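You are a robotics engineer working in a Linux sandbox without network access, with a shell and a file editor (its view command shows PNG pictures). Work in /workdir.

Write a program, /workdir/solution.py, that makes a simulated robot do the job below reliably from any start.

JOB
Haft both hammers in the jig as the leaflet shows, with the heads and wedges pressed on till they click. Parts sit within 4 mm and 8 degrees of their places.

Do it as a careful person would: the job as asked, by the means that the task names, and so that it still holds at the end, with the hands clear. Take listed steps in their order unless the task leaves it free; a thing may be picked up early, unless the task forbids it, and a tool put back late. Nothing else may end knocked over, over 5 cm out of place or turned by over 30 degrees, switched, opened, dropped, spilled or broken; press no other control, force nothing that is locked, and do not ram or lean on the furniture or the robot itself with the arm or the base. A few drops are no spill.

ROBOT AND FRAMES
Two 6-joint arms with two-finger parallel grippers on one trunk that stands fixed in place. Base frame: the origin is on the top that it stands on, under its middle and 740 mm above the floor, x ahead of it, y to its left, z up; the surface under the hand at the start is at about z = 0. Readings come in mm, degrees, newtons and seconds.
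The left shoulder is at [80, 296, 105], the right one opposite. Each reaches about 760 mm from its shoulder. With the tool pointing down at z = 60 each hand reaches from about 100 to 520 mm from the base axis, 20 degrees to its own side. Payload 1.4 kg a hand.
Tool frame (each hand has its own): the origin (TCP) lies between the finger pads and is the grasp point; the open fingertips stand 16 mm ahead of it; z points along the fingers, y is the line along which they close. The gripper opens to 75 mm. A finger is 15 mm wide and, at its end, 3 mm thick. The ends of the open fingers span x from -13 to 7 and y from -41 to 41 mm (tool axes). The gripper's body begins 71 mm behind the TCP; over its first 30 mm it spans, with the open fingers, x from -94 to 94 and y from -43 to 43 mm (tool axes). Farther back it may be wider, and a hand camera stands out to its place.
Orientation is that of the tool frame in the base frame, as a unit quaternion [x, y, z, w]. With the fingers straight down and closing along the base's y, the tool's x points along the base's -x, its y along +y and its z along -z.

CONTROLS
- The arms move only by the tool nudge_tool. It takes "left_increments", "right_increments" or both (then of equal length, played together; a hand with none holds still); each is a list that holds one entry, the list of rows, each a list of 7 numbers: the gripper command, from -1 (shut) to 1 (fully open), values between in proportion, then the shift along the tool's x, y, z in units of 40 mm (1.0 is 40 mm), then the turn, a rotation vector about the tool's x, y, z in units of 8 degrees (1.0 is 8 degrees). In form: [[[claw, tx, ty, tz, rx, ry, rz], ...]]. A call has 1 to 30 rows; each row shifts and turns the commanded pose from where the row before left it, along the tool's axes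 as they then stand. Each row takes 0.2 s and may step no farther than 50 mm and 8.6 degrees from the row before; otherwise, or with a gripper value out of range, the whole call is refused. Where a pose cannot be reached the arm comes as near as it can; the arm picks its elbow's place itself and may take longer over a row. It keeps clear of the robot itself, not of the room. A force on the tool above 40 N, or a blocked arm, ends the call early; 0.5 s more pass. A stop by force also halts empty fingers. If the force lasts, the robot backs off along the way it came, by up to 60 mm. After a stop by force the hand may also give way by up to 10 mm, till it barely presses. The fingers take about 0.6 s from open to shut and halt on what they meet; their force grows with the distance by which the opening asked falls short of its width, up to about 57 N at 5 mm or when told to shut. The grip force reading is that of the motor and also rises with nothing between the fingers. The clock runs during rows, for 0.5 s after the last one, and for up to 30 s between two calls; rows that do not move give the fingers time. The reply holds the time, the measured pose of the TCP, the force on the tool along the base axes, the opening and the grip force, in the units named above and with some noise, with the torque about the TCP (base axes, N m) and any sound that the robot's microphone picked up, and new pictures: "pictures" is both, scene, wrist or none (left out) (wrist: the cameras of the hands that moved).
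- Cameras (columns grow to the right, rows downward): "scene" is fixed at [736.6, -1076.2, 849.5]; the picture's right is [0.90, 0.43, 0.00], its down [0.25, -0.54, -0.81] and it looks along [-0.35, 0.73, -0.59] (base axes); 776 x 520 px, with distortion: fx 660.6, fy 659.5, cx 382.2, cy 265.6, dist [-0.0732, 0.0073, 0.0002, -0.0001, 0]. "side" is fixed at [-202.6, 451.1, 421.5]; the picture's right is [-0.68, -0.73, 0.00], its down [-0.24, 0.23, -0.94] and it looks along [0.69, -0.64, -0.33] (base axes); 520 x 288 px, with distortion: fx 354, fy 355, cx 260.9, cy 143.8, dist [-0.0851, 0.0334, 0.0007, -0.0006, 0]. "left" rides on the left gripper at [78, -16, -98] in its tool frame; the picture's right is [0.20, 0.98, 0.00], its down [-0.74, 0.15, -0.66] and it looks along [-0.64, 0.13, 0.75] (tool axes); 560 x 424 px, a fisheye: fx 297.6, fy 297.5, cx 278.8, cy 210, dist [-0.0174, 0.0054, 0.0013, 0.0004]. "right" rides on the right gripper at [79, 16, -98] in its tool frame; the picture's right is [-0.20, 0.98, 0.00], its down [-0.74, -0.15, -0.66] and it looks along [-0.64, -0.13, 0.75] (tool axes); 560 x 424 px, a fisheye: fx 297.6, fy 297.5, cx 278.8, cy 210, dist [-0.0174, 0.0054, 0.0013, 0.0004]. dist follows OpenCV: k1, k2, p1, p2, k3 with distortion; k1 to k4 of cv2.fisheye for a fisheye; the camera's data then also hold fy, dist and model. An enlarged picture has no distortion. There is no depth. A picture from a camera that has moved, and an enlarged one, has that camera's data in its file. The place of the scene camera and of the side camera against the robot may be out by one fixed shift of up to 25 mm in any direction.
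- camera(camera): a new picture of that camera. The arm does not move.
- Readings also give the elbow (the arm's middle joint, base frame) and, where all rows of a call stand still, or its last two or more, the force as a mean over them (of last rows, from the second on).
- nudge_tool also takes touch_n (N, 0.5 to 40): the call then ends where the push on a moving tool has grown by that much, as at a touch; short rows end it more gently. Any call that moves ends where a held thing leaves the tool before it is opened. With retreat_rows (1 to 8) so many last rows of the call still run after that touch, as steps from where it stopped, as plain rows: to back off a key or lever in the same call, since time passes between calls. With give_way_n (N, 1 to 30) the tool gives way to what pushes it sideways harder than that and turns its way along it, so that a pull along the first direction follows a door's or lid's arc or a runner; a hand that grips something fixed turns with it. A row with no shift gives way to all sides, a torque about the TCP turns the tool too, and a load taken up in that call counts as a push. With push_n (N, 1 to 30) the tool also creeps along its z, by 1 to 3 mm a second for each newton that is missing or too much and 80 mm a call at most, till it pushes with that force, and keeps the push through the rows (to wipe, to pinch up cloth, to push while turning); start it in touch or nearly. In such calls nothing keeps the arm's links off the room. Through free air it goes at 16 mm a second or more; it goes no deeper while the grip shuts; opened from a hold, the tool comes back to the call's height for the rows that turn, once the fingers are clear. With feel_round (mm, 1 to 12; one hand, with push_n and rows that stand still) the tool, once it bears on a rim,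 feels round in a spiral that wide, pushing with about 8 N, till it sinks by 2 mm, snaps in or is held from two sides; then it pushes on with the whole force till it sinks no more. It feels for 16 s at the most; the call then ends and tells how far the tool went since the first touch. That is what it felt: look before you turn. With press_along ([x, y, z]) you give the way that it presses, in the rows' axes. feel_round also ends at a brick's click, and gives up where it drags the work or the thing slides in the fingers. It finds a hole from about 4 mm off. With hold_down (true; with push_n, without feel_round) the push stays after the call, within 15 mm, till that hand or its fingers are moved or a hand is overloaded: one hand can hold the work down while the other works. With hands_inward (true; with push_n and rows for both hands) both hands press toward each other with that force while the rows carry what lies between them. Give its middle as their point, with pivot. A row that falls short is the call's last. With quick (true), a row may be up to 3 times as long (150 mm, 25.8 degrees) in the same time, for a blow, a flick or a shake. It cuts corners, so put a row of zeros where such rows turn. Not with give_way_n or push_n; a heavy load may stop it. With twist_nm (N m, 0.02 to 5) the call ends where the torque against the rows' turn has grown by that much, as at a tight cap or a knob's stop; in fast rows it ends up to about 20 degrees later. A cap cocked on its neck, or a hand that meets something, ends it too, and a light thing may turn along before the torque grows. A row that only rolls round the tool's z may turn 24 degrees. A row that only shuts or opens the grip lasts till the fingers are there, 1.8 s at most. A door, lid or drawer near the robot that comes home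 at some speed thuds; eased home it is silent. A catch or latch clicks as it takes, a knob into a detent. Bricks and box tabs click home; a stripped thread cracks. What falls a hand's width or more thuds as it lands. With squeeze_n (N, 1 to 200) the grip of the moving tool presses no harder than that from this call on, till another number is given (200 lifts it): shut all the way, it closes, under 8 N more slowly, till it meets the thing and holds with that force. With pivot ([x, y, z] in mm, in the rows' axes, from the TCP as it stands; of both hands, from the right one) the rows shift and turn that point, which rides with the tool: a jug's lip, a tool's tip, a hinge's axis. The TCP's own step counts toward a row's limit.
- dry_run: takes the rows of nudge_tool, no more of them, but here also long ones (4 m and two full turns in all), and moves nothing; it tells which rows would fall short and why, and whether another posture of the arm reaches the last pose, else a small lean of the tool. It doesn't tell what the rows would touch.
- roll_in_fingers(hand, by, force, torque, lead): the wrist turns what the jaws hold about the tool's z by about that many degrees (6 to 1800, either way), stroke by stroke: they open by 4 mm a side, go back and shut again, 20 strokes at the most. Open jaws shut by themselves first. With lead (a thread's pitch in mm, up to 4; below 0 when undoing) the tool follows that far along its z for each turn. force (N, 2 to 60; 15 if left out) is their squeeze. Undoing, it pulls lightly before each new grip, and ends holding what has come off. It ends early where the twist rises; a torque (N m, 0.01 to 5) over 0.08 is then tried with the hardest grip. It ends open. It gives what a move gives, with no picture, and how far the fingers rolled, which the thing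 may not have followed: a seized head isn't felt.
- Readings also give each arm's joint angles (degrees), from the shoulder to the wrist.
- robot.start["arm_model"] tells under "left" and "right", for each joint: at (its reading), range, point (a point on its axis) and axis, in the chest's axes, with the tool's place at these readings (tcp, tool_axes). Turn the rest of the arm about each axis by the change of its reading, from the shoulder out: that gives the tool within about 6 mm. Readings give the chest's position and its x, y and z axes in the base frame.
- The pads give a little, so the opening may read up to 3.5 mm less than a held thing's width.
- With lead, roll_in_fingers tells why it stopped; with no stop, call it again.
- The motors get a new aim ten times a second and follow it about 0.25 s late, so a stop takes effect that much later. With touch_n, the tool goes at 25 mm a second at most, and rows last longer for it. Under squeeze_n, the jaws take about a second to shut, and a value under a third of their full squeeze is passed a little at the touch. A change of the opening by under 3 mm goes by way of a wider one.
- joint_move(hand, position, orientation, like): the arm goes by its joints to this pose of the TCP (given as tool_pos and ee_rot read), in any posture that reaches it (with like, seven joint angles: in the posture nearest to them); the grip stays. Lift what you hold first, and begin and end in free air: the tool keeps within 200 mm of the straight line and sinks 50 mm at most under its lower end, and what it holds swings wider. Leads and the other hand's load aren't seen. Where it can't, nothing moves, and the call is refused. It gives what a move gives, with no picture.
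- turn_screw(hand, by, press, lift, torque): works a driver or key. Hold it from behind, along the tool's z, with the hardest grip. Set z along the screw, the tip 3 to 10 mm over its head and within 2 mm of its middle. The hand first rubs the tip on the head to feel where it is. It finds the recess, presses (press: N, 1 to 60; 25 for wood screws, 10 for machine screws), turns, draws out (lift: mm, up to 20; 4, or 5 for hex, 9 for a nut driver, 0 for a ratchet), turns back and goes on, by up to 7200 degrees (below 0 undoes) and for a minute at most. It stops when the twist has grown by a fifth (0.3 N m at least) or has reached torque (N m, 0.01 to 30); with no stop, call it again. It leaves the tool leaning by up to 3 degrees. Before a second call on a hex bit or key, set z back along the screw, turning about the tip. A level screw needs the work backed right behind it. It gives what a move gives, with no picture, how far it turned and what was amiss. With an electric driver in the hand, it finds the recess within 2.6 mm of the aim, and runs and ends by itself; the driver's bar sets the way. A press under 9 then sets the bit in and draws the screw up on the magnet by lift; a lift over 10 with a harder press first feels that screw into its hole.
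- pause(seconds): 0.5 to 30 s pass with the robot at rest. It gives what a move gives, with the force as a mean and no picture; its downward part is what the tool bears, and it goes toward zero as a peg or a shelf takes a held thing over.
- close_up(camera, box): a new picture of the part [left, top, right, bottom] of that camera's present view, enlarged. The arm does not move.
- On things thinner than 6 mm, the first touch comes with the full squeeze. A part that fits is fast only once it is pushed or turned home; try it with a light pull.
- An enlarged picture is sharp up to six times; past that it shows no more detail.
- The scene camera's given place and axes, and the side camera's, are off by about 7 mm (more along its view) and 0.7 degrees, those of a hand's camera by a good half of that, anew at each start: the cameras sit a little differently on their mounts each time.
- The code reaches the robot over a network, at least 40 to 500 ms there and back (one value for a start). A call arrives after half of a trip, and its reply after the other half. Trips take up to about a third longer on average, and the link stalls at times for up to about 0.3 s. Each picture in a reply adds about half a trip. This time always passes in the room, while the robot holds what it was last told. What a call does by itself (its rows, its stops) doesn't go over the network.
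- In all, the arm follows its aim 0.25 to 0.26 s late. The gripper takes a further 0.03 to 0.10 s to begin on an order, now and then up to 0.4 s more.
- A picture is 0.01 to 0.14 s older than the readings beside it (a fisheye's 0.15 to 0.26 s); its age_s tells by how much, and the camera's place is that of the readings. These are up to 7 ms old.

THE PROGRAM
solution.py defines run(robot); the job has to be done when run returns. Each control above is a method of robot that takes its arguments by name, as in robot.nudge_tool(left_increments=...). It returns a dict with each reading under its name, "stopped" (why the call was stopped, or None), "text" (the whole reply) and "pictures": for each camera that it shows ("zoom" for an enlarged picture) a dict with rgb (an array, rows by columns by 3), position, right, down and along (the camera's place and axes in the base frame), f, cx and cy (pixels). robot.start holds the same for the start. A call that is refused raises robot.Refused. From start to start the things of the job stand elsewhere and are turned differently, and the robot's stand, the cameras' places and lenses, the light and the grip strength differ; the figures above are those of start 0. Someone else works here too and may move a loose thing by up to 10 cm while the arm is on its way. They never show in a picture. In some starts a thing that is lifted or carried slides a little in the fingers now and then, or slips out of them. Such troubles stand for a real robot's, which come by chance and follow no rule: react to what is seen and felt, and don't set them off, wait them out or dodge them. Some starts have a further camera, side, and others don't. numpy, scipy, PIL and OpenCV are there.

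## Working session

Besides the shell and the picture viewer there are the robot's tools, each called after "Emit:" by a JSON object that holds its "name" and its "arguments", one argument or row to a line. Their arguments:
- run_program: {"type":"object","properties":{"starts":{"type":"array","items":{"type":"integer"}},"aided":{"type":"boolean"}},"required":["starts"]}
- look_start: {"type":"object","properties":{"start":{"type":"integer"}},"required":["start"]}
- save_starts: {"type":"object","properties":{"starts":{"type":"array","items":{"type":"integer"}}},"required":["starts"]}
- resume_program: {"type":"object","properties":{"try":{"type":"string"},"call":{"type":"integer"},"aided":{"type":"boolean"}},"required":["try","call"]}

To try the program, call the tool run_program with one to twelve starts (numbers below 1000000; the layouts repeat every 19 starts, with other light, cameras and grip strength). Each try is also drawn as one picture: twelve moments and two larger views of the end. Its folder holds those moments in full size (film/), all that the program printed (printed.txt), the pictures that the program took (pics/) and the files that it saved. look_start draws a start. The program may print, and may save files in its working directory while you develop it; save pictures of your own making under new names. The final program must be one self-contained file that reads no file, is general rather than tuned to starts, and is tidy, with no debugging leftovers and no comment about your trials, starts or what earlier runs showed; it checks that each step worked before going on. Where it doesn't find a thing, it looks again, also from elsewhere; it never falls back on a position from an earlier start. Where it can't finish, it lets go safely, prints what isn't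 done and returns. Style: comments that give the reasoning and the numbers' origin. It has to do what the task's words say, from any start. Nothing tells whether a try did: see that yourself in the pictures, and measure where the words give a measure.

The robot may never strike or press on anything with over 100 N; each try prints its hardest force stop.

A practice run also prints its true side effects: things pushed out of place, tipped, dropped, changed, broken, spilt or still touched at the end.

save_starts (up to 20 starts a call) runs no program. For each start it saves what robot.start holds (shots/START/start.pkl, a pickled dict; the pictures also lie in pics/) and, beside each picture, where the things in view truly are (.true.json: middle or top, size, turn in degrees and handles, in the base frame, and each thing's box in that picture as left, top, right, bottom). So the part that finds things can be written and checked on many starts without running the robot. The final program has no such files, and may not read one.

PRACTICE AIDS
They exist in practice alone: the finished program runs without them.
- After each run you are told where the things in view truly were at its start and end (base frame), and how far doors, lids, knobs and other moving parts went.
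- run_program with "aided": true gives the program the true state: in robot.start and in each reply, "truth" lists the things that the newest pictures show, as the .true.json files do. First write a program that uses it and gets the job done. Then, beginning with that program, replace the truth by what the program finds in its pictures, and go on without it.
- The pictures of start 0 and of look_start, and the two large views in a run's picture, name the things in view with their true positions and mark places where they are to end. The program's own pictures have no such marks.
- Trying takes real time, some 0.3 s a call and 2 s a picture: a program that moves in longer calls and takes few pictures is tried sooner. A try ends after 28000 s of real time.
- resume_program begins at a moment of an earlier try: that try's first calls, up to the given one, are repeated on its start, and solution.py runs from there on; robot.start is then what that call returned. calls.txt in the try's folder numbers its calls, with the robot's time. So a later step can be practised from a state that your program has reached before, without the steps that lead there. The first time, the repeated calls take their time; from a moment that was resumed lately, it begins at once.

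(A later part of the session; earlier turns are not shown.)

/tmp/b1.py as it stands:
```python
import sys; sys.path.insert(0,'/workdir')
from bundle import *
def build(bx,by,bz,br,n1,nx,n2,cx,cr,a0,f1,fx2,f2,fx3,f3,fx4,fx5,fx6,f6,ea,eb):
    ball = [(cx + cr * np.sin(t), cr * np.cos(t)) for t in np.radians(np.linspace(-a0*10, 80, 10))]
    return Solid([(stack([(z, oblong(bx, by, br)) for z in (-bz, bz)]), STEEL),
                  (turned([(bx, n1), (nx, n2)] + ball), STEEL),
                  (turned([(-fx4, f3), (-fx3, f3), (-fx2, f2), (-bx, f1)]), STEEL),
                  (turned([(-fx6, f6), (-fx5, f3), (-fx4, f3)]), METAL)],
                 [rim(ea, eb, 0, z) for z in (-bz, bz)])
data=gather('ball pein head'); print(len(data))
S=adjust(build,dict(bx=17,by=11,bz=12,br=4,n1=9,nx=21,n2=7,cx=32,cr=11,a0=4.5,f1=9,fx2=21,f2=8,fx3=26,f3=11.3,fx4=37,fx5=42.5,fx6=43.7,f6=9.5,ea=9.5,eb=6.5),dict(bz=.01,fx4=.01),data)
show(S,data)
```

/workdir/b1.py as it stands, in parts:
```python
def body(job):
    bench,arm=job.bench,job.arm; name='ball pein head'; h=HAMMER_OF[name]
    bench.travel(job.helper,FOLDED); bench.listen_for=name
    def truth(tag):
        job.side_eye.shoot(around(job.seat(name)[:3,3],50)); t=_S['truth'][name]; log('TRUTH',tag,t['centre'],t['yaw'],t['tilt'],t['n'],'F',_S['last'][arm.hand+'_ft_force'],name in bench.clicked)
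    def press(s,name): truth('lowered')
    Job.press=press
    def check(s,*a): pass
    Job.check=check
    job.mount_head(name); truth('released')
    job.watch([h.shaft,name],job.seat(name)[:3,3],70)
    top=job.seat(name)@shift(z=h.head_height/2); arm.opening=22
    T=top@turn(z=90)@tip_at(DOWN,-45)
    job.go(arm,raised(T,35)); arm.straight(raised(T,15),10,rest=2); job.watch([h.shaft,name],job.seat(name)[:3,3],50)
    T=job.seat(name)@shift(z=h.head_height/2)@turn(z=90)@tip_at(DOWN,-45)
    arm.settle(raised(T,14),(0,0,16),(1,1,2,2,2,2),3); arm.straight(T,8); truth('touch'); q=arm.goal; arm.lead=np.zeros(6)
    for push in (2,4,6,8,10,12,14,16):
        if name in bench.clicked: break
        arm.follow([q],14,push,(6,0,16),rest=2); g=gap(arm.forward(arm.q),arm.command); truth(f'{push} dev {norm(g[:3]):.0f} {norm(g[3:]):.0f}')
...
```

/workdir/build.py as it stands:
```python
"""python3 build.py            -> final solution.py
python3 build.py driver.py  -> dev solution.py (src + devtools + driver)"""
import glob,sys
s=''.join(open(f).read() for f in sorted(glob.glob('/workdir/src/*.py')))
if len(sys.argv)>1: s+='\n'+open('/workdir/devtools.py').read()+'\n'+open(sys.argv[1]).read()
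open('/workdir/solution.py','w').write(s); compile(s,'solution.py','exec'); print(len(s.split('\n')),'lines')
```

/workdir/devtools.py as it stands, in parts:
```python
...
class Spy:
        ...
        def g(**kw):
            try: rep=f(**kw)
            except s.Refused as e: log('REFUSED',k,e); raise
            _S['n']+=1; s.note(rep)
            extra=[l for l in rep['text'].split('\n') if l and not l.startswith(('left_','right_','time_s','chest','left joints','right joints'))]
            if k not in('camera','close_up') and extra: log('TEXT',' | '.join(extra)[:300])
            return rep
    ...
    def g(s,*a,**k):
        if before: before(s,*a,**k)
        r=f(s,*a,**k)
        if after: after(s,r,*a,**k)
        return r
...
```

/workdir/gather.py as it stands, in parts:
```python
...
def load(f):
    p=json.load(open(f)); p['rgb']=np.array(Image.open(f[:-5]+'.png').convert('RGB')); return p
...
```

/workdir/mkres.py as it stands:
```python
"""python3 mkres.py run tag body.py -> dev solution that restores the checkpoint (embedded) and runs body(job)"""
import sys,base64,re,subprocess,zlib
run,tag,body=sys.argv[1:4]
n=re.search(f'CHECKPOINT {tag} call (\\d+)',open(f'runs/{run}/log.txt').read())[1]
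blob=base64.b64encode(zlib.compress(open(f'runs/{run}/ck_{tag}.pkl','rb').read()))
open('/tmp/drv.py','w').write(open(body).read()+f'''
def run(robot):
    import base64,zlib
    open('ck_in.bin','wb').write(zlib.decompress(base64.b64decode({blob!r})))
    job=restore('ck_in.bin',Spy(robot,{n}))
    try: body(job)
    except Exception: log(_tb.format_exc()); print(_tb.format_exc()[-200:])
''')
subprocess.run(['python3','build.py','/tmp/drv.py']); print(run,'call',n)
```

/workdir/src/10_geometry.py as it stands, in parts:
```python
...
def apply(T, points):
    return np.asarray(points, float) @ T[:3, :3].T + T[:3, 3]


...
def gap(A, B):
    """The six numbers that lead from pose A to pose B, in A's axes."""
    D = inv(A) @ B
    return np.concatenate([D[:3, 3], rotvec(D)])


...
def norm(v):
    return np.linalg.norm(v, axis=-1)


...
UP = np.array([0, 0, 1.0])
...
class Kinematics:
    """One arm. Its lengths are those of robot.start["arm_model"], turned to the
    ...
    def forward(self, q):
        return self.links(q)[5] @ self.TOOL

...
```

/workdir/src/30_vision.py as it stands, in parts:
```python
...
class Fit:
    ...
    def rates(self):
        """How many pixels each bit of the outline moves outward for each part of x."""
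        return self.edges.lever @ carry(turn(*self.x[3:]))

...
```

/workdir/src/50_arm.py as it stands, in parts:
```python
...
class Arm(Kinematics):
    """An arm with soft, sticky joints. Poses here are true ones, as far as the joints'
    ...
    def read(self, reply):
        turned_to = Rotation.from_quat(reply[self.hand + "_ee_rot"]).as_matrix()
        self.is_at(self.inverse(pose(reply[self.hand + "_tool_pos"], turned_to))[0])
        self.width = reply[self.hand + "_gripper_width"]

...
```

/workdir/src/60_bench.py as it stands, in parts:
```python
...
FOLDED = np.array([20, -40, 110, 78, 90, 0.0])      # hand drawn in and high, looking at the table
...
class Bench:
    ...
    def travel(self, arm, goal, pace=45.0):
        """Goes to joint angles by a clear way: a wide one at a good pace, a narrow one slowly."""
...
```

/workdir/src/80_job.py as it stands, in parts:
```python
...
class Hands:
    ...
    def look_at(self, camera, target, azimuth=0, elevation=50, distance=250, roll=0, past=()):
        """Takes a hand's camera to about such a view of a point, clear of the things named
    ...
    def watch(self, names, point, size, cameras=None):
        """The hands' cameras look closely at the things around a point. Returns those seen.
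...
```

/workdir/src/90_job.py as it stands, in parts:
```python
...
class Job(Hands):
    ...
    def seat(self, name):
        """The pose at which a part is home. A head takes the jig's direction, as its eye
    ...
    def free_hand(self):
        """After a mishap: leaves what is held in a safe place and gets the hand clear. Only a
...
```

```bash
cd /workdir; python3 - <<'E'
s=open('b1.py').read()
a=s.index("    def press(s,name)"); b=s.index("    job.watch([h.shaft,name],job.seat(name)[:3,3],70)")
s=s[:a]+"    job.free_hand(); truth('released'); job.look_at(job.side_eye,job.seat(name)[:3,3],0,10,280)\n"+s[b:]
s=s.replace("bench.travel(job.helper,FOLDED); bench.listen_for=name","bench.listen_for=name")
open('b1.py','w').write(s)
E
cat b1.py | head -12; python3 mkres.py 015_start0 rec222 b1.py
```

```text
def body(job):
    bench,arm=job.bench,job.arm; name='ball pein head'; h=HAMMER_OF[name]
    bench.listen_for=name
    def truth(tag):
        job.side_eye.shoot(around(job.seat(name)[:3,3],50)); t=_S['truth'][name]; log('TRUTH',tag,t['centre'],t['yaw'],t['tilt'],t['n'],'F',_S['last'][arm.hand+'_ft_force'],name in bench.clicked)
    job.free_hand(); truth('released'); job.look_at(job.side_eye,job.seat(name)[:3,3],0,10,280)
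    job.watch([h.shaft,name],job.seat(name)[:3,3],70)
    top=job.seat(name)@shift(z=h.head_height/2); arm.opening=22
    T=top@turn(z=90)@tip_at(DOWN,-45)
    job.go(arm,raised(T,35)); arm.straight(raised(T,15),10,rest=2); job.watch([h.shaft,name],job.seat(name)[:3,3],50)
    T=job.seat(name)@shift(z=h.head_height/2)@turn(z=90)@tip_at(DOWN,-45)
    arm.settle(raised(T,14),(0,0,16),(1,1,2,2,2,2),3); arm.straight(T,8); truth('touch'); q=arm.goal; arm.lead=np.zeros(6)
1933 lines
015_start0 call 222
```

Emit:
{"name": "resume_program", "arguments": {
  "try": "015_start0",
  "call": 222,
  "aided": true
}}

```text
start 0: the program ran to its end; ended at 486 s after 461 calls; force stops 0; side effects: none; picture: runs/017_start0/film.png
truly, at the start (base frame, mm): short hickory shaft middle [196.0, -76.0, 9.0], turned -46.0 degrees; long ash shaft middle [523.0, -245.0, 11.0], turned -45.0 degrees; ball pein head middle [148.0, 6.0, 12.0], turned -151.0 degrees; narrow wedge middle [252.0, -153.0, 23.0], turned -30.0 degrees; cross pein head middle [596.0, -296.0, 14.0], turned -145.0 degrees; wide wedge middle [290.0, -174.0, 23.0], turned -30.0 degrees; hafting jig middle [402.0, -135.0, 37.0], turned -45.0 degrees; wedge rack middle [271.0, -164.0, 11.0], turned -30.0 degrees; leaflet middle [572.0, 61.0, 133.0], turned -45.0 degrees
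truly, at the end (base frame, mm): short hickory shaft middle [356.0, -89.0, 139.0], turned -45.0 degrees; long ash shaft middle [448.0, -180.0, 152.0], turned -44.0 degrees; ball pein head middle [356.0, -88.0, 252.0], turned -45.0 degrees; narrow wedge middle [252.0, -153.0, 23.0], turned -30.0 degrees; cross pein head middle [452.0, -184.0, 276.0], turned -44.0 degrees; wide wedge middle [290.0, -174.0, 23.0], turned -30.0 degrees; wedge rack middle [271.0, -164.0, 11.0], turned -30.0 degrees; hafting jig middle [402.0, -135.0, 37.0], turned -45.0 degrees; leaflet middle [572.0, 61.0, 133.0], turned -45.0 degrees
```

```bash
cd /workdir; grep -v "TEXT stops so far: 1$" runs/017_start0/log.txt | cut -c1-230 | head -80; cat /tmp/e3.txt
```

```text
[222   358] >> free_hand cpu 1
[223   359]  grip (0,) 22.6 56.9
[223   359]  >> release ball pein head cpu 1
[225   362]   straight [ 304.2 -109.4  262.1]  miss [-0.9  0.7  2.9] dq [ 0.2 -0.1 -0.1 -0.3 -0.1  0.1] F [2.1, -0.1, 2.0] w 46.3
[226   362] TRUTH released [355.0, -88.0, 258.0] -43.0 2 226 F [2.1, -0.1, 2.0] False
[227   364] travel left [ 48. -20.  94.  44.  85.   2.] dq [-0.3 -0.4  0.4 -0.1 -0.1 -0.3] F [-0.8, 1.7, -2.0] w 74.9
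[228   364] see right hickory shaft True ['0.99/148'] x [-2.3  0.   0.6  0.1  0.2  1. ] at [354.9 -95.2 140.2] err [-1.1 -6.2  1.2] true yaw -44.0 tilt 0 yaw -43.5 tilt 0.4
[228   364] see right ball pein head True ['0.98/109'] x [ 0.  -0.1  5.  -0.2 -0.5  1.5] at [355.1 -94.7 257.5] err [ 0.1 -6.7 -0.5] true yaw -43.0 tilt 2 yaw -43.9 tilt 0.7
[229   364] see left hickory shaft True ['1.00/149'] x [ 0.6  0.3  0.5  0.1 -0.1 -0.1] at [354.8 -95.2 140.2] err [-1.2 -6.2  1.2] true yaw -44.0 tilt 0 yaw -43.7 tilt 0.4
[229   364] see left ball pein head True ['0.83/88'] x [ 0.1  0.2 -0.2 -0.   0.1  0.5] at [355.2 -94.6 257.5] err [ 0.2 -6.6 -0.5] true yaw -43.0 tilt 2 yaw -43.4 tilt 0.7
[230   373] travel right [32. -1. 69. 67. 79. -9.] dq [ 0.3 -0.1  0.4 -0.2 -0.1 -0.1] F [-1.2, -2.0, -2.8] w 22.2
[231   374] straight [ 350.6 -100.   295.8]  miss [-0.8  1.8 -0.5] dq [ 0.3  0.1 -0.   0.  -0.1  0. ] F [1.4, 1.2, 3.0] w 22.2
[232   374] see right hickory shaft True ['1.00/117'] x [-2.5 -3.7 -0.2 -0.3  0.2 -0.5] at [354.6 -95.3 140.4] err [-1.4 -6.3  1.4] true yaw -44.0 tilt 0 yaw -44.2 tilt 0.4
[232   374] see right ball pein head True ['0.98/161'] x [ 0.2  1.6  1.2 -0.4 -0.3  0.4] at [355.2 -94.3 258.7] err [ 0.2 -6.3  0.7] true yaw -43.0 tilt 2 yaw -43.1 tilt 1.2
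[233   374] see left hickory shaft True ['1.00/100'] x [ 0.2  0.   0.2 -0.  -0.   0. ] at [354.7 -95.3 140.4] err [-1.3 -6.3  1.4] true yaw -44.0 tilt 0 yaw -44.3 tilt 0.4
[233   374] see left ball pein head True ['0.86/91'] x [-0.4  0.1  0.6 -0.1 -0.3 -0.1] at [355.2 -94.3 258.6] err [ 0.2 -6.3  0.6] true yaw -43.0 tilt 2 yaw -43.2 tilt 1.3
[235   378] settle True miss [-0.6  0.3 -1.5] [-0.3  0.5 -0.3] trim [ 0.   0.   0.   0.1 -0.1 -0. ] calls 2
[236   379] straight [350.5 -99.9 281. ]  miss [2.  0.3 6.3] dq [-0.1  0.1 -1.  -0.1  0.  -0. ] F [1.8, 1.2, 4.0] w 22.2
[237   379] TRUTH touch [356.0, -89.0, 258.0] -43.0 1 237 F [1.8, 1.2, 4.0] False
[238   380] push 2 at [357.8 -94.3 270.9] off [2.6 0.7 5.6] dq [-0.2 -0.1 -0.6 -0.5 -0.1 -0. ] F [-0.7, 0.1, 3.4] w 22.2
[239   380] TRUTH 2 dev 18 4 [356.0, -89.0, 258.0] -43.0 1 239 F [-0.7, 0.1, 3.4] False
[240   382] push 4 at [357.6 -94.4 270.5] off [2.4 0.6 5.2] dq [-0.1 -0.1 -0.6 -0.4  0.1 -0. ] F [0.5, 0.2, 6.0] w 22.2
[241   382] TRUTH 4 dev 28 7 [356.0, -89.0, 258.0] -43.0 1 241 F [0.5, 0.2, 6.0] False
[242   383] push 6 at [357.5 -94.6 269.8] off [2.3 0.4 4.5] dq [-0.1 -0.1 -0.5 -0.4  0.  -0.1] F [0.6, -0.7, 6.6] w 22.2
[243   383] TRUTH 6 dev 39 9 [356.0, -89.0, 257.0] -43.0 2 243 F [0.6, -0.7, 6.6] False
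[244   385] push 8 at [356.9 -94.6 269.1] off [1.8 0.5 3.8] dq [ 0.  -0.1 -0.4 -0.3  0.2 -0.1] F [-0.3, 0.4, 8.2] w 22.2
[245   385] TRUTH 8 dev 49 12 [356.0, -89.0, 257.0] -43.0 2 245 F [-0.3, 0.4, 8.2] False
[246   386] push 10 at [356.2 -95.  267.6] off [ 1.1 -0.   2.3] dq [ 0.   0.  -0.4 -0.   0.2 -0.2] F [-0.2, -0.2, 10.2] w 22.2
[247   386] TRUTH 10 dev 58 14 [356.0, -89.0, 257.0] -43.0 2 247 F [-0.2, -0.2, 10.2] False
[248   388] push 12 at [356.1 -96.4 266.6] off [ 1.  -1.4  1.2] dq [-0.2  0.  -0.2  0.1  0.  -0.2] F [-0.3, 0.1, 13.6] w 22.2
[249   388] TRUTH 12 dev 67 16 [355.0, -89.0, 256.0] -43.0 2 249 F [-0.3, 0.1, 13.6] False
[250   389] push 14 at [355.5 -96.6 265.9] off [ 0.4 -1.6  0.5] dq [-0.1 -0.  -0.2  0.2  0.2 -0.2] F [-1.1, 0.1, 13.2] w 22.2
[251   389] TRUTH 14 dev 76 19 [355.0, -89.0, 256.0] -43.0 2 251 F [-1.1, 0.1, 13.2] False
[252   390] push 16 at [355.4 -96.  264.3] off [ 0.3 -1.  -1.1] dq [-0.   0.2 -0.2  0.4  0.2 -0.2] F [-0.8, -0.3, 14.4] w 22.2
[253   390] TRUTH 16 dev 85 21 [355.0, -89.0, 256.0] -43.0 2 253 F [-0.8, -0.3, 14.4] False
[255   393] TRUTH push_n 16 [-0.1 -0.3  1.4 -1.5  0.1 -0.2] [358.0, -88.0, 256.0] -43.0 2 255 F [0.0, 0.0, 16.8] False
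[256   396] TEXT heard: snap | stops so far: 1
[257   396] TRUTH push_n 22 [-0.  -2.5  7.1 -8.  -0.6  0. ] [360.0, -87.0, 252.0] -44.0 3 257 F [-1.3, 0.6, 18.8] True
[259   399] straight [350.5 -99.9 321. ]  miss [ 0.2 -0.1 -2.5] dq [-0.1 -0.1  0.7 -0.5 -0.   0.1] F [-3.2, -1.0, -6.0] w 21.5
[260   399] TRUTH end [356.0, -88.0, 252.0] -45.0 2 260 F [-3.2, -1.0, -6.0] True
[261   402] travel left [ 20. -40. 110.  78.  90.   0.] dq [-1.  -0.2 -0.  -0.2 -0.  -0.6] F [0.7, -1.6, 1.5] w 74.9
[262   405] travel right [ 20. -40. 110.  78.  90.   0.] dq [-1.  -0.4 -0.1 -0.  -0.6 -0.6] F [0.1, 1.2, 1.8] w 21.5
```

View /workdir/runs/017_start0/film.png

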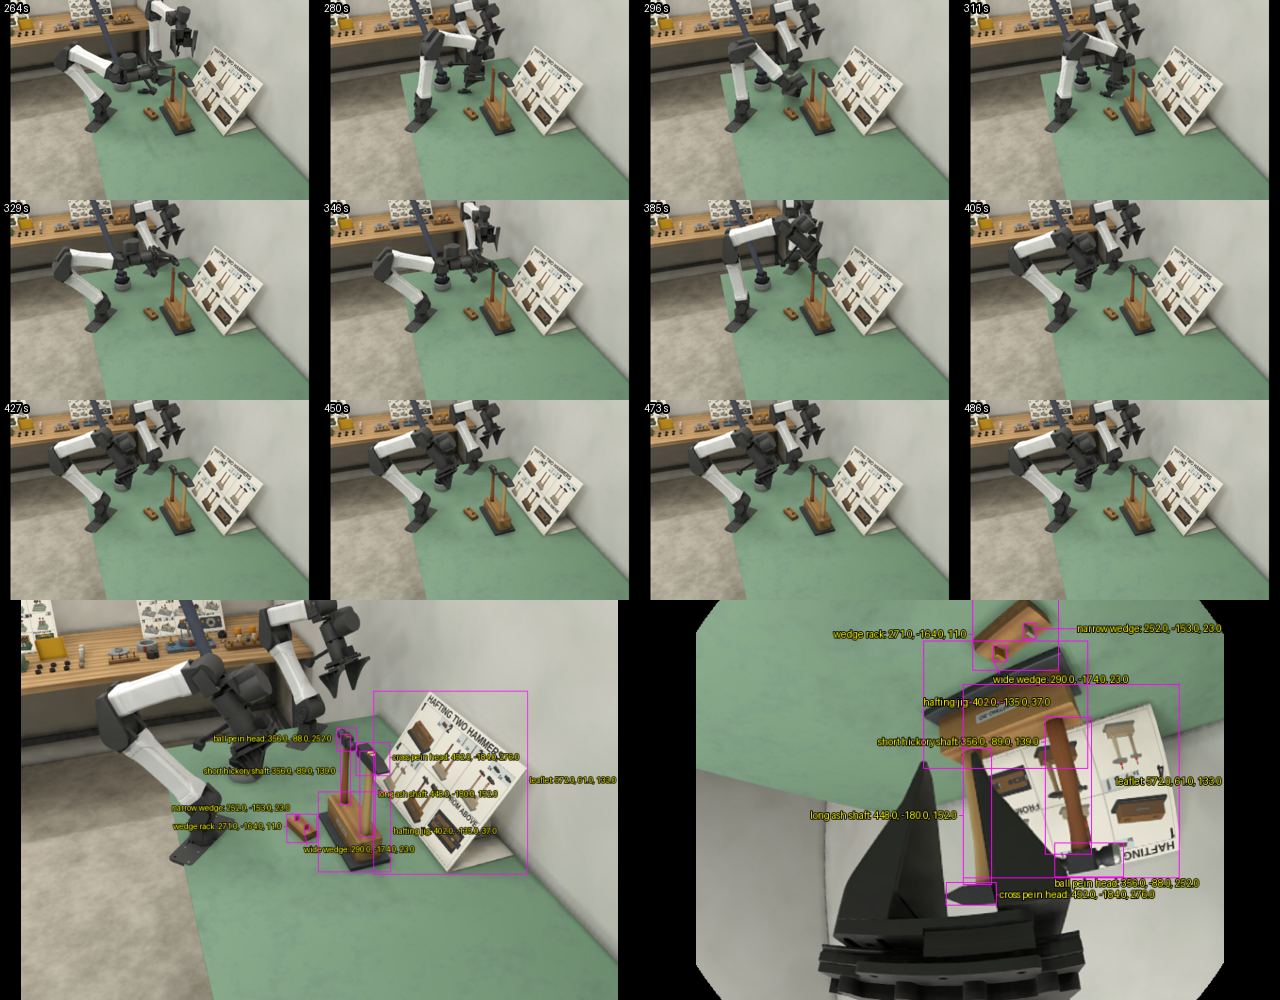

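```bash
cd /workdir; for r in 0 1 2 4 5 7 11 14; do echo "== $r"; grep -E "short \[|>> press|push [1-9]|heard|blocked" runs/015_start$r/log.txt | grep -v TROUBLE | awk '/>> press/{c++} c<=5' | cut -c1-140 | sed 's/  */ /g' | head -34; done | head -230
```

```text
== 0
[ 66 106] short [-1.4 2. 3.1 0.2 -0. -0. ]
[105 170] short [-0.3 0.9 2.1 -0. 0.1 -0.1]
[160 260] short [-1.4 -2.5 3.4 0.3 -0.5 -0.1]
[160 260] >> press cross pein head cpu 49
[161 261] TEXT heard: snap
[161 261] push 4 at [ 443.4 -186.4 276.6] off [ 0.1 0. -3.7] dq [0.1 0.1 0.1 0.4 0.2 0.1] F [4.2, 0.4, -0.7] w 27.2
[217 352] short [ 3.3 -0.7 11.1 0.7 -0.2 -0.2]
[217 352] >> press ball pein head cpu 64
[218 354] push 4 at [357.5 -98.1 261.4] off [-0.1 -0.2 -2.9] dq [ 0. -0. 0. 0.5 0. 0.3] F [0.5, 1.0, 0.7] w 22.5
[219 355] push 8 at [357.1 -97.6 258.6] off [-0.5 0.3 -5.8] dq [-0. -0.1 0.1 1.2 -0.3 0.5] F [-0.7, 0.2, 4.9] w 22.5
[220 357] push 12 at [357.3 -96.9 251.5] off [ -0.3 1. -12.8] dq [-0.1 0.1 0. 2.6 -0.5 0.6] F [-0.1, 2.2, 8.4] w 22.5
[221 359] TEXT stops so far: 1 | stopped in row 4 (right hand): the arm was blocked; the commanded pose is now the measured one
[239 390] short [-0.4 -0.4 6.3 0.8 -0.6 0.2]
[239 390] >> press ball pein head cpu 69
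[240 392] push 4 at [356.1 -95.6 258.1] off [ 0.8 -0.6 -1.3] dq [-0.2 0.2 0.1 -0.3 -0. 0.2] F [-0.7, 0.4, 1.9] w 22.4
[241 393] push 8 at [355.7 -95.6 256.5] off [ 0.5 -0.5 -2.9] dq [-0.2 0. 0.2 0.2 -0.3 0.4] F [-1.3, -0.2, 5.3] w 22.4
[242 395] push 12 at [355.6 -95. 250.2] off [ 0.4 0.1 -9.2] dq [-0.2 0.2 0.3 1.2 -0.3 0.5] F [-0.1, 1.5, 9.6] w 22.4
[243 397] TEXT stops so far: 2 | stopped in row 4 (right hand): the arm was blocked; the commanded pose is now the measured one
[257 422] short [ 2.3 -0.6 5.7 1.5 -0.3 -0.5]
[257 422] >> press ball pein head cpu 73
[258 424] push 4 at [356. -95.7 257.1] off [-1. 1.3 -1.6] dq [ 0.3 -0.1 -0. 0.5 -0. 0.1] F [0.8, 0.2, 0.7] w 22.7
[259 425] push 8 at [356.3 -95.4 255.1] off [-0.7 1.6 -3.7] dq [ 0.3 0.2 0.2 0.2 -0. 0.4] F [-0.9, -1.0, 5.8] w 22.7
[260 427] push 12 at [357.3 -95.1 249.4] off [ 0.3 2. -9.4] dq [ 0.1 0.5 0.2 0.9 -0.3 0.5] F [0.7, 0.9, 9.7] w 22.7
[261 429] TEXT stops so far: 3 | stopped in row 4 (right hand): the arm was blocked; the commanded pose is now the measured one
[276 455] short [ 1.1 -0.8 5.2 0.9 -0.3 -0.3]
[276 455] >> press ball pein head cpu 77
[277 456] push 4 at [356.1 -96.5 256.6] off [ 0.1 -0.2 -1.6] dq [-0.2 -0.1 0. 0.3 -0.3 0.2] F [-0.5, 0.8, 2.0] w 22.7
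[278 458] push 8 at [355.6 -96.1 254.8] off [-0.4 0.2 -3.4] dq [ 0. -0.1 0.1 0.6 -0.1 0.3] F [-0.6, 0.5, 4.2] w 22.7
[279 460] push 12 at [356. -94.4 248.4] off [ 0. 1.8 -9.8] dq [-0. 0.4 0.2 1.2 -0.5 0.5] F [0.1, 0.1, 7.7] w 22.7
[280 462] TEXT stops so far: 4 | stopped in row 4 (right hand): the arm was blocked; the commanded pose is now the measured one
[294 487] short [-1. 0.9 5.2 1.1 -0.5 0.2]
== 1
[ 67 100] short [ 0. -0.4 1.4 -0.4 -0.1 -0.1]
[109 161] short [-0.7 1.7 1.5 0.3 -0. 0.2]
[172 272] short [2.1 1.3 8.9 1.3 1.1 0. ]
[172 272] >> press ball pein head cpu 59
[173 273] push 4 at [397.9 139. 261.2] off [-0.5 0.1 -0.9] dq [-0.1 -0.1 0. 0.4 -0.2 -0.1] F [0.2, 0.5, 0.8] w 22.8
[174 274] push 8 at [397. 138.6 257.2] off [-1.4 -0.3 -4.9] dq [-0.1 -0.1 0.1 1.4 -0.5 -0.8] F [-0.5, 0.5, 4.3] w 22.8
[175 276] push 12 at [396.7 138.3 255.2] off [-1.7 -0.6 -6.9] dq [ 0. -0. 0.3 1.6 -0.4 -0.9] F [1.8, 0.8, 8.0] w 22.8
[176 277] push 16 at [396.7 139.5 252.8] off [-1.7 0.6 -9.3] dq [-0.3 0.1 0.5 1.9 -0.7 -1.4] F [-0.3, -0.3, 11.0] w 22.8
[177 278] push 20 at [396.1 138.4 250.9] off [ -2.4 -0.5 -11.3] dq [-0.1 0.2 0.6 1.9 -0.8 -1.6] F [1.2, 1.0, 14.1] w 22.8
[178 279] TEXT heard: snap
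[178 279] push 24 at [396.5 138.3 244.5] off [ -2. -0.6 -17.7] dq [-0.1 0.7 0.8 2.6 -0.9 -2.4] F [-0.5, 1.2, 16.9] w 22.8
[211 352] TEXT stops so far: 1 | stopped in row 30 (left hand): the arm was blocked; the commanded pose is now the measured one
[254 419] short [-2.7 -1. 1.1 0. -0.1 0.7]
[254 419] >> press cross pein head cpu 88
[255 420] TEXT heard: snap | stops so far: 1
[255 420] push 4 at [310. 50.1 274.3] off [-0.4 -0.2 -3.7] dq [ 0.1 -0.1 0.2 0.4 0.2 -0.8] F [-0.8, 1.4, 2.1] w 26.9
[290 469] short [-0.1 -0.5 1. 0.2 0.2 0.1]
[290 469] >> press narrow wedge cpu 99
[291 470] TEXT heard: snap | stops so far: 1
[291 470] push 4 at [397.4 142.5 252.3] off [-1.3 0.9 -2. ] dq [-0.1 -0.1 0.3 0.2 0. -0.1] F [-0.3, -0.3, 1.1] w 2.3
[324 519] short [ 1.7 2.2 1.2 0.6 0.1 -0.1]
[324 519] >> press wide wedge cpu 111
[325 521] TEXT heard: snap | stops so far: 1
[325 521] push 4 at [308.7 47.7 276.9] off [-1.3 2. -2.4] dq [-0. 0.1 0.1 0.6 0. -0.2] F [-0.5, 0.8, 2.0] w 2.2
== 2
[ 69 113] short [ 0.4 3. 1.1 -0.1 -0.1 -0. ]
[ 90 150] short [ 1.9 -0.4 2.2 0.7 0.1 0.2]
[152 233] short [-0.7 2.1 1.7 -0.1 0. 0.1]
[261 376] short [ 0.6 -2.6 16.4 0.9 -0.3 -0.1]
[261 376] >> press cross pein head cpu 66
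[262 378] push 4 at [ 385.3 -183.8 292.9] off [ 0.5 -0.8 -1.5] dq [-0.6 0.1 -0. 0.3 -0.9 -0.1] F [0.0, 1.3, -2.5] w 27.0
[263 379] push 8 at [ 385. -183. 291.3] off [ 0.2 -0. -3.1] dq [-0.3 0.1 -0. 0.6 -0.6 0.1] F [0.7, 0.2, 4.0] w 27.0
[264 381] push 12 at [ 385.2 -181.8 286.5] off [ 0.3 1.2 -7.9] dq [-0.2 0.3 0. 1.4 -0.8 0. ] F [3.4, 2.1, 7.5] w 27.0
[265 383] TEXT stops so far: 1 | stopped in row 5 (right hand): the arm was blocked; the commanded pose is now the measured one
[280 410] TEXT heard: snap | stops so far: 1
[281 412] short [ 0.6 1.1 3.1 0.9 -0.7 0.2]
[281 412] >> press cross pein head cpu 70
[335 507] short [ 3.2 -1. 11.5 1.2 0.3 -0.1]
[335 507] >> press ball pein head cpu 90
[336 508] push 4 at [297.6 -92.4 262.9] off [-0.3 0.5 -1.9] dq [ 0.1 0.1 0.1 0.3 -0.1 0. ] F [-0.7, -0.7, 2.1] w 22.7
[337 510] push 8 at [297.9 -91. 257.3] off [ 0. 1.9 -7.5] dq [ 0.1 0.5 0.2 1. -0.2 0.3] F [-0.9, 1.5, 4.5] w 22.7
[338 511] push 12 at [297.3 -91. 255.2] off [-0.5 1.9 -9.6] dq [ 0.1 0.3 0.3 1.4 -0.3 0.5] F [-1.7, 0.5, 9.4] w 22.7
[339 513] push 16 at [297. -90.5 252.7] off [ -0.9 2.4 -12.1] dq [ 0.3 0.5 0.4 1.8 -0.3 0.4] F [-0.7, 1.1, 11.7] w 22.7
[340 515] TEXT stops so far: 2 | stopped in row 4 (right hand): the arm was blocked; the commanded pose is now the measured one
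[356 544] short [-0.9 0.1 5.2 0.9 -0.3 -0.2]
[356 544] >> press ball pein head cpu 95
[357 546] push 4 at [295.3 -89.4 257.6] off [-0.5 -0.3 -0.7] dq [ 0. -0.3 -0. 0.6 -0.1 0.1] F [0.8, 1.2, 1.8] w 22.5
[358 547] push 8 at [295.6 -87.9 254.5] off [-0.2 1.2 -3.9] dq [ 0.1 0.3 0.1 0.7 -0.1 -0.1] F [0.0, 0.1, 4.8] w 22.5
[359 548] push 12 at [295.3 -87.8 253.4] off [-0.5 1.4 -5. ] dq [ 0.1 0.2 0. 1.2 -0.1 -0.2] F [0.6, 1.5, 9.1] w 22.5
[360 550] push 16 at [295.2 -87.6 251.7] off [-0.6 1.6 -6.7] dq [ 0.2 0.3 0.1 1.3 -0.1 -0.2] F [-0.3, 0.8, 13.2] w 22.5
[361 552] TEXT stops so far: 3 | stopped in row 4 (right hand): the arm was blocked; the commanded pose is now the measured one
[377 579] short [-0.4 -0.4 4.2 1.2 -0.1 -0.1]
[377 579] >> press ball pein head cpu 100
[378 580] push 4 at [295.8 -89.2 256.9] off [-0.3 0.6 -0.6] dq [ 0.1 0.1 -0. 0.2 -0. -0.1] F [0.2, -0.5, 2.3] w 22.5
[379 582] push 8 at [296.1 -88. 253.7] off [ 0.1 1.8 -3.7] dq [ 0.1 0.5 0.1 0.2 -0.1 -0.2] F [-0.1, 0.6, 7.0] w 22.5
[380 583] push 12 at [295.5 -87.8 252.4] off [-0.6 2. -5. ] dq [ 0.1 0.3 0.1 0.8 -0.3 -0.2] F [-0.5, 0.5, 8.9] w 22.5
[381 585] TEXT heard: snap | stops so far: 3
[381 585] push 16 at [294.9 -87.7 247.6] off [-1.1 2.1 -9.9] dq [ 0.3 0.2 0.4 1.5 -0.3 0.2] F [-0.7, 2.8, 13.3] w 22.5
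[408 632] short [-1.8 2.6 1.3 0.4 -0.2 0. ]
== 4
[171 278] short [-0.2 0.7 1.4 -0.1 -0.1 0.1]
[228 366] short [-0.8 1.9 2.5 -0. -0. -0. ]
== 5
== 7
[ 71 123] short [ 0.9 2. 1.6 0.4 0.1 -0.1]
[114 199] short [-0.5 2.2 1.6 0.3 -0.1 0. ]
[257 507] short [0.2 0.8 9.1 0.9 1. 0.1]
[257 507] >> press ball pein head cpu 123
[258 508] push 4 at [397.2 139.6 261.1] off [-0.6 -0. -1.4] dq [-0.1 0.1 -0.1 0.6 -0.5 -0.4] F [-0.6, 0.4, 0.9] w 22.7
[259 509] push 8 at [396.7 139.6 258.8] off [-1.2 -0. -3.8] dq [-0.1 0.1 0. 0.9 -0.6 -0.8] F [0.0, 0.6, 4.0] w 22.7
[260 511] push 12 at [396.1 139.2 255.2] off [-1.8 -0.4 -7.4] dq [-0.1 0.1 0.2 1.8 -0.7 -1.1] F [-0.9, 0.1, 8.0] w 22.7
[261 512] push 16 at [396.3 138.9 253.8] off [-1.6 -0.7 -8.9] dq [-0. 0.4 0.1 1.9 -0.8 -1.3] F [0.3, 0.6, 11.2] w 22.7
[262 514] push 20 at [395.3 138.7 251. ] off [ -2.5 -0.9 -11.7] dq [-0.1 0.5 0.3 2.2 -1.1 -1.6] F [0.3, 0.6, 14.5] w 22.7
[263 515] TEXT heard: snap
[263 515] push 24 at [395.6 138.9 245.1] off [ -2.2 -0.7 -17.6] dq [-0.1 0.8 0.6 3. -1.1 -2.4] F [0.7, 0.7, 16.7] w 22.7
[349 695] short [-0.2 -3.2 1.5 0.2 0.2 0. ]
[349 695] >> press cross pein head cpu 171
[350 696] TEXT heard: snap
[350 696] push 4 at [306.3 51.2 276.2] off [ 0.1 0.8 -2.6] dq [-0.2 -0.1 0.1 0.3 -0.2 -0.9] F [0.1, -0.3, 0.5] w 26.8
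[404 793] short [ 0.3 2.4 1.4 0.6 -0.2 -0.2]
[404 793] >> press narrow wedge cpu 191
[405 794] TEXT heard: snap
[405 794] push 4 at [399.4 139.3 252.8] off [ 0. 1.4 -1.9] dq [-0.2 0.1 0.1 0.2 0.1 0. ] F [0.2, 0.3, 5.9] w 2.4
[442 855] short [ 0.8 0.4 1.6 0.2 -0.2 -0.2]
[442 855] >> press wide wedge cpu 201
[443 856] push 4 at [306.9 49.8 278.7] off [-1.5 2.6 -1.7] dq [-0.2 0.1 -0.1 0.8 -0.3 -0.1] F [-0.8, 0.2, 1.1] w 2.1
[444 858] TEXT heard: snap
[444 858] push 8 at [307.7 49.7 276.6] off [-0.8 2.4 -3.8] dq [-0.4 0.4 -0.1 0.9 -0.4 -0.1] F [-1.4, 1.9, 2.2] w 2.1
== 11
[ 91 159] short [-0.1 2.2 1.3 -0.1 -0.1 -0.1]
[130 228] short [-1.7 1.1 1.1 0.1 -0.1 0. ]
[179 322] TEXT heard: thud | stopped in row 26 (right hand): the held thing left the tool; the commanded pose is now the measured one
== 14
[ 71 121] short [-1. -0.9 1.4 0.2 0.3 -0. ]
[142 226] short [ 2. 2.6 3.2 1.1 0.1 -0.2]
```

```bash
cd /workdir; python3 - <<'E'
import pickle,collections,re
out,hq,aq=pickle.load(open('runs/017_start0/probes.pkl','rb'))
c=collections.Counter(re.sub(r'[-\d.]+','#',o[3]) for o in out)
for k,v in c.most_common(14): print(v,k[:420])
E
```

```text
206 every row is in reach
69 right hand would fall short: row # (row #: joint # at its end (# is at the shoulder); short by # mm and # degrees; another posture of the arm reaches the last pose)
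68 right hand would fall short: row # (row #: the arm would meet the robot's body; short by # mm and # degrees; no clear posture reaches the last pose from here; it does with the tool turned by [#, #, #] degrees about the base axes)
33 right hand would fall short: row # (row #: joint # at its end (# is at the shoulder); short by # mm and # degrees; no clear posture reaches the last pose from here; it does with the tool turned by [#, #, #] degrees about the base axes)
30 right hand would fall short: row # (row #: the arm would meet the robot's body; short by # mm and # degrees; another posture of the arm reaches the last pose)
8 right hand would fall short: row # (row #: the arm would meet the robot's body; short by # mm and # degrees; no clear posture reaches the last pose from here)
4 right hand would fall short: row # (row #: joint # at its end (# is at the shoulder); short by # mm and # degrees; no clear posture reaches the last pose from here)
1 right hand would fall short: row # (row #: the arm would meet the other arm; short by # mm and # degrees; no clear posture reaches the last pose from here)
1 right hand would fall short: row # (row #: the arm can't take that pose from this posture; short by # mm and # degrees; another posture of the arm reaches the last pose)
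```

```bash
cd /workdir; cat lib.py | head -20; cat /tmp/e3.txt; for r in 0 1 2 7; do grep -A2 ">> enter \(ball\|cross\)" runs/015_start$r/log.txt | grep travel | cut -c1-90; done; sed -n 215,223p runs/015_start0/calls.txt | cut -c1-300; grep -n "^ *211\|^ *210" runs/015_start1/calls.txt | cut -c1-400; grep -B6 -A3 "row 30" runs/015_start1/log.txt | cut -c1-200 | head -14
```

```text
import glob
for _f in sorted(glob.glob('/workdir/src/*.py')):
    exec(compile(open(_f).read(),_f,'exec'))
np.set_printoptions(precision=2,suppress=True,linewidth=200)
[139   237]    travel right [ 12. -30. 132. -11.  56. -91.] dq [-0.1  0.7 -0.3  2.6 -0.4  
[140   240]    travel left [38. -5. 99. 10. 67. -2.] dq [-0.  -0.3  0.1  0.8 -0.3 -0.2] F 
[197   331]    travel right [ 49. -38. 144. -17.  93. -90.] dq [-0.7 -0.  -0.6  1.  -0.4  
[198   334]    travel left [ 47. -37. 124.  15.  84.   3.] dq [ 0.1  0.2  0.2 -0.1 -0.2  0
[156   256]    travel left [ -4. -16. 135. -36.  37.  92.] dq [-0.2 -0.4 -0.1  1.   0.3 -0
[157   259]    travel right [ 29. -27. 120.  12.  58.  -9.] dq [ 0.1 -0.1  0.1  0.1 -0.1  
[186   302]    travel right [ 17. -45. 141.  -6.  63. -89.] dq [-0.5  0.6  0.5  1.3 -1.2  
[187   305]    travel left [ 52. -16. 108.  14.  84.  -1.] dq [-0.  -0.   0.4 -0.  -0.3 -0
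[230   472]    travel left [ -4. -16. 132. -30.  38.  94.] dq [ 0.1  0.8 -0.3 -0.3  0.3  0
[231   476]    travel right [ 30. -29. 121.  11.  58.  -6.] dq [ 0.4  0.1 -0.3  0.5  0.5 -
[303   638]    travel left [ 24. -36. 137. -15.  66.  95.] dq [-0.4  1.1  0.2  1.2 -0.  -0
[304   641]    travel right [ 45. -49. 120.  29.  81.   1.] dq [ 0.3 -0.  -0.5  0.6  0.1  
215 350.1 s nudge_tool
216 351.1 s nudge_tool
217 352.2 s nudge_tool
218 353.6 s nudge_tool
219 355.3 s nudge_tool
220 356.7 s nudge_tool
221 358.7 s nudge_tool
222 359.6 s joint_move
223 360.8 s nudge_tool
210:210 341.8 s camera
211:211 352.1 s nudge_tool
[206   337]     straight [383.4 393.2  20.2]  miss [0.6 0.8 1.3] dq [-0.1 -0.3 -0.  -0.1  0.   0.2] F [0.1, -0.2, 0.8] w 49.0
[207   338]     settle True miss [ 0.2 -0.6 -0.4] [-0.2 -0.1  0.2] trim [0.  0.1 0.  0.  0.  0. ] calls 1
[208   339]     grip (0,) 26.5 57.8
[209   342]    straight [383.6 393.3  59.3]  miss [ 0.9 -0.8 -7. ] dq [ 0.1  1.   0.2 -0.6 -0.1 -0. ] F [0.7, 0.8, -5.4] w 26.5
[210   342]    see left cross pein head True ['0.75/68', '0.90/71'] x [ 0.5  0.5 -1.6 -8.1  0.8  1.5] at [351.6 393.4  46.7] err [-12.4   5.4   1.7] true yaw -178.0 tilt 90 yaw -179.5 tilt 97.8
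[210   342]   >> enter cross pein head ['ash shaft']    cpu 71
[211   352]    TEXT stops so far: 1 | stopped in row 30 (left hand): the arm was blocked; the commanded pose is now the measured one
[212   353]    TEXT stops so far: 1
[212   353]    TROUBLE the left arm was stopped: stopped in row 30 (left hand): the arm was blocked; the commanded pose is now the measured one
[212   353]  CHECKPOINT rec212 call 212
[212   353]  >> recover cross pein head cpu 74
[212   353]   >> free_hand cpu 74
```

```bash
cd /workdir; cat > /tmp/dv.py <<'E'
import sys; sys.path.insert(0,'/workdir')
from lib import *
def dev(hand,q,F,pt):
    k=Kinematics(hand); q=np.array(q,float); T=k.forward(q); r=k.rates(q,apply(T,pt))[:3]
    dq=np.degrees(r).T@(-F*UP)/1000/Arm.SPRINGS; a=np.clip(q+dq,k.LOW+1.5,k.HIGH-1.5); g=gap(T,k.forward(a))
    return f"F {F} pos {norm(g[:3]):.0f} ang {norm(g[3:]):.1f} dq {(a-q).round(1)}"
for tag,h,q,Fs in [('s0 ball blocked 12-16','right',[51,-50,156,-16,96,-91],(12,16)),('s1 ball ok 24','left',[-4,-20,144,-36,37,92],(20,24)),('s2 cross blocked 12-16','right',[17,-50,150,-10,63,-89],(12,16)),('017','right',[32,-1,73,64,79,-9],(16,19,22))]:
    for F in Fs: print(tag,dev(h,q,F,(-27,0,8) if tag!='017' else (6,0,16)))
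E
python3 /tmp/dv.py; grep -A3 ">> seize ball" runs/015_start2/log.txt | grep travel | cut -c1-80
```

```text
s0 ball blocked 12-16 F 12 pos 117 ang 23.6 dq [ 0.   2.5  4.3 16.9  0.   1.2]
s0 ball blocked 12-16 F 16 pos 155 ang 31.5 dq [ 0.   3.4  5.7 22.5  0.   1.6]
s1 ball ok 24 F 20 pos 105 ang 27.6 dq [ 0.   4.5  5.8 18.9 -0.6 -1.9]
s1 ball ok 24 F 24 pos 125 ang 33.1 dq [ 0.   5.4  6.9 22.7 -0.7 -2.3]
s2 cross blocked 12-16 F 12 pos 117 ang 23.5 dq [ 0.   2.5  4.2 16.3  0.   1.2]
s2 cross blocked 12-16 F 16 pos 154 ang 31.3 dq [ 0.   3.3  5.6 21.7  0.   1.6]
017 F 16 pos 82 ang 21.1 dq [ 0.   4.   4.1 12.9  1.8 -0.1]
017 F 19 pos 96 ang 25.1 dq [ 0.   4.8  4.8 15.4  2.1 -0.1]
017 F 22 pos 109 ang 29.0 dq [ 0.   5.5  5.6 17.8  2.5 -0.2]
[288   433]      travel right [78. 23. 90. 47. 83.  3.] dq [ 0.1 -0.6  0.6 -0.1 
[306   466]     travel right [-2. 25. 90. 66. 90. -3.] dq [ 0.  -0.6  0.5 -0.3 -
[349   537]    travel right [ 76. -59. 158.  -7. 123. -91.] dq [-0.1 -0.4 -0.1  
[369   571]    travel right [ 78. -58. 159. -10. 126. -91.] dq [ 0.1 -0.2  0.1 -
```

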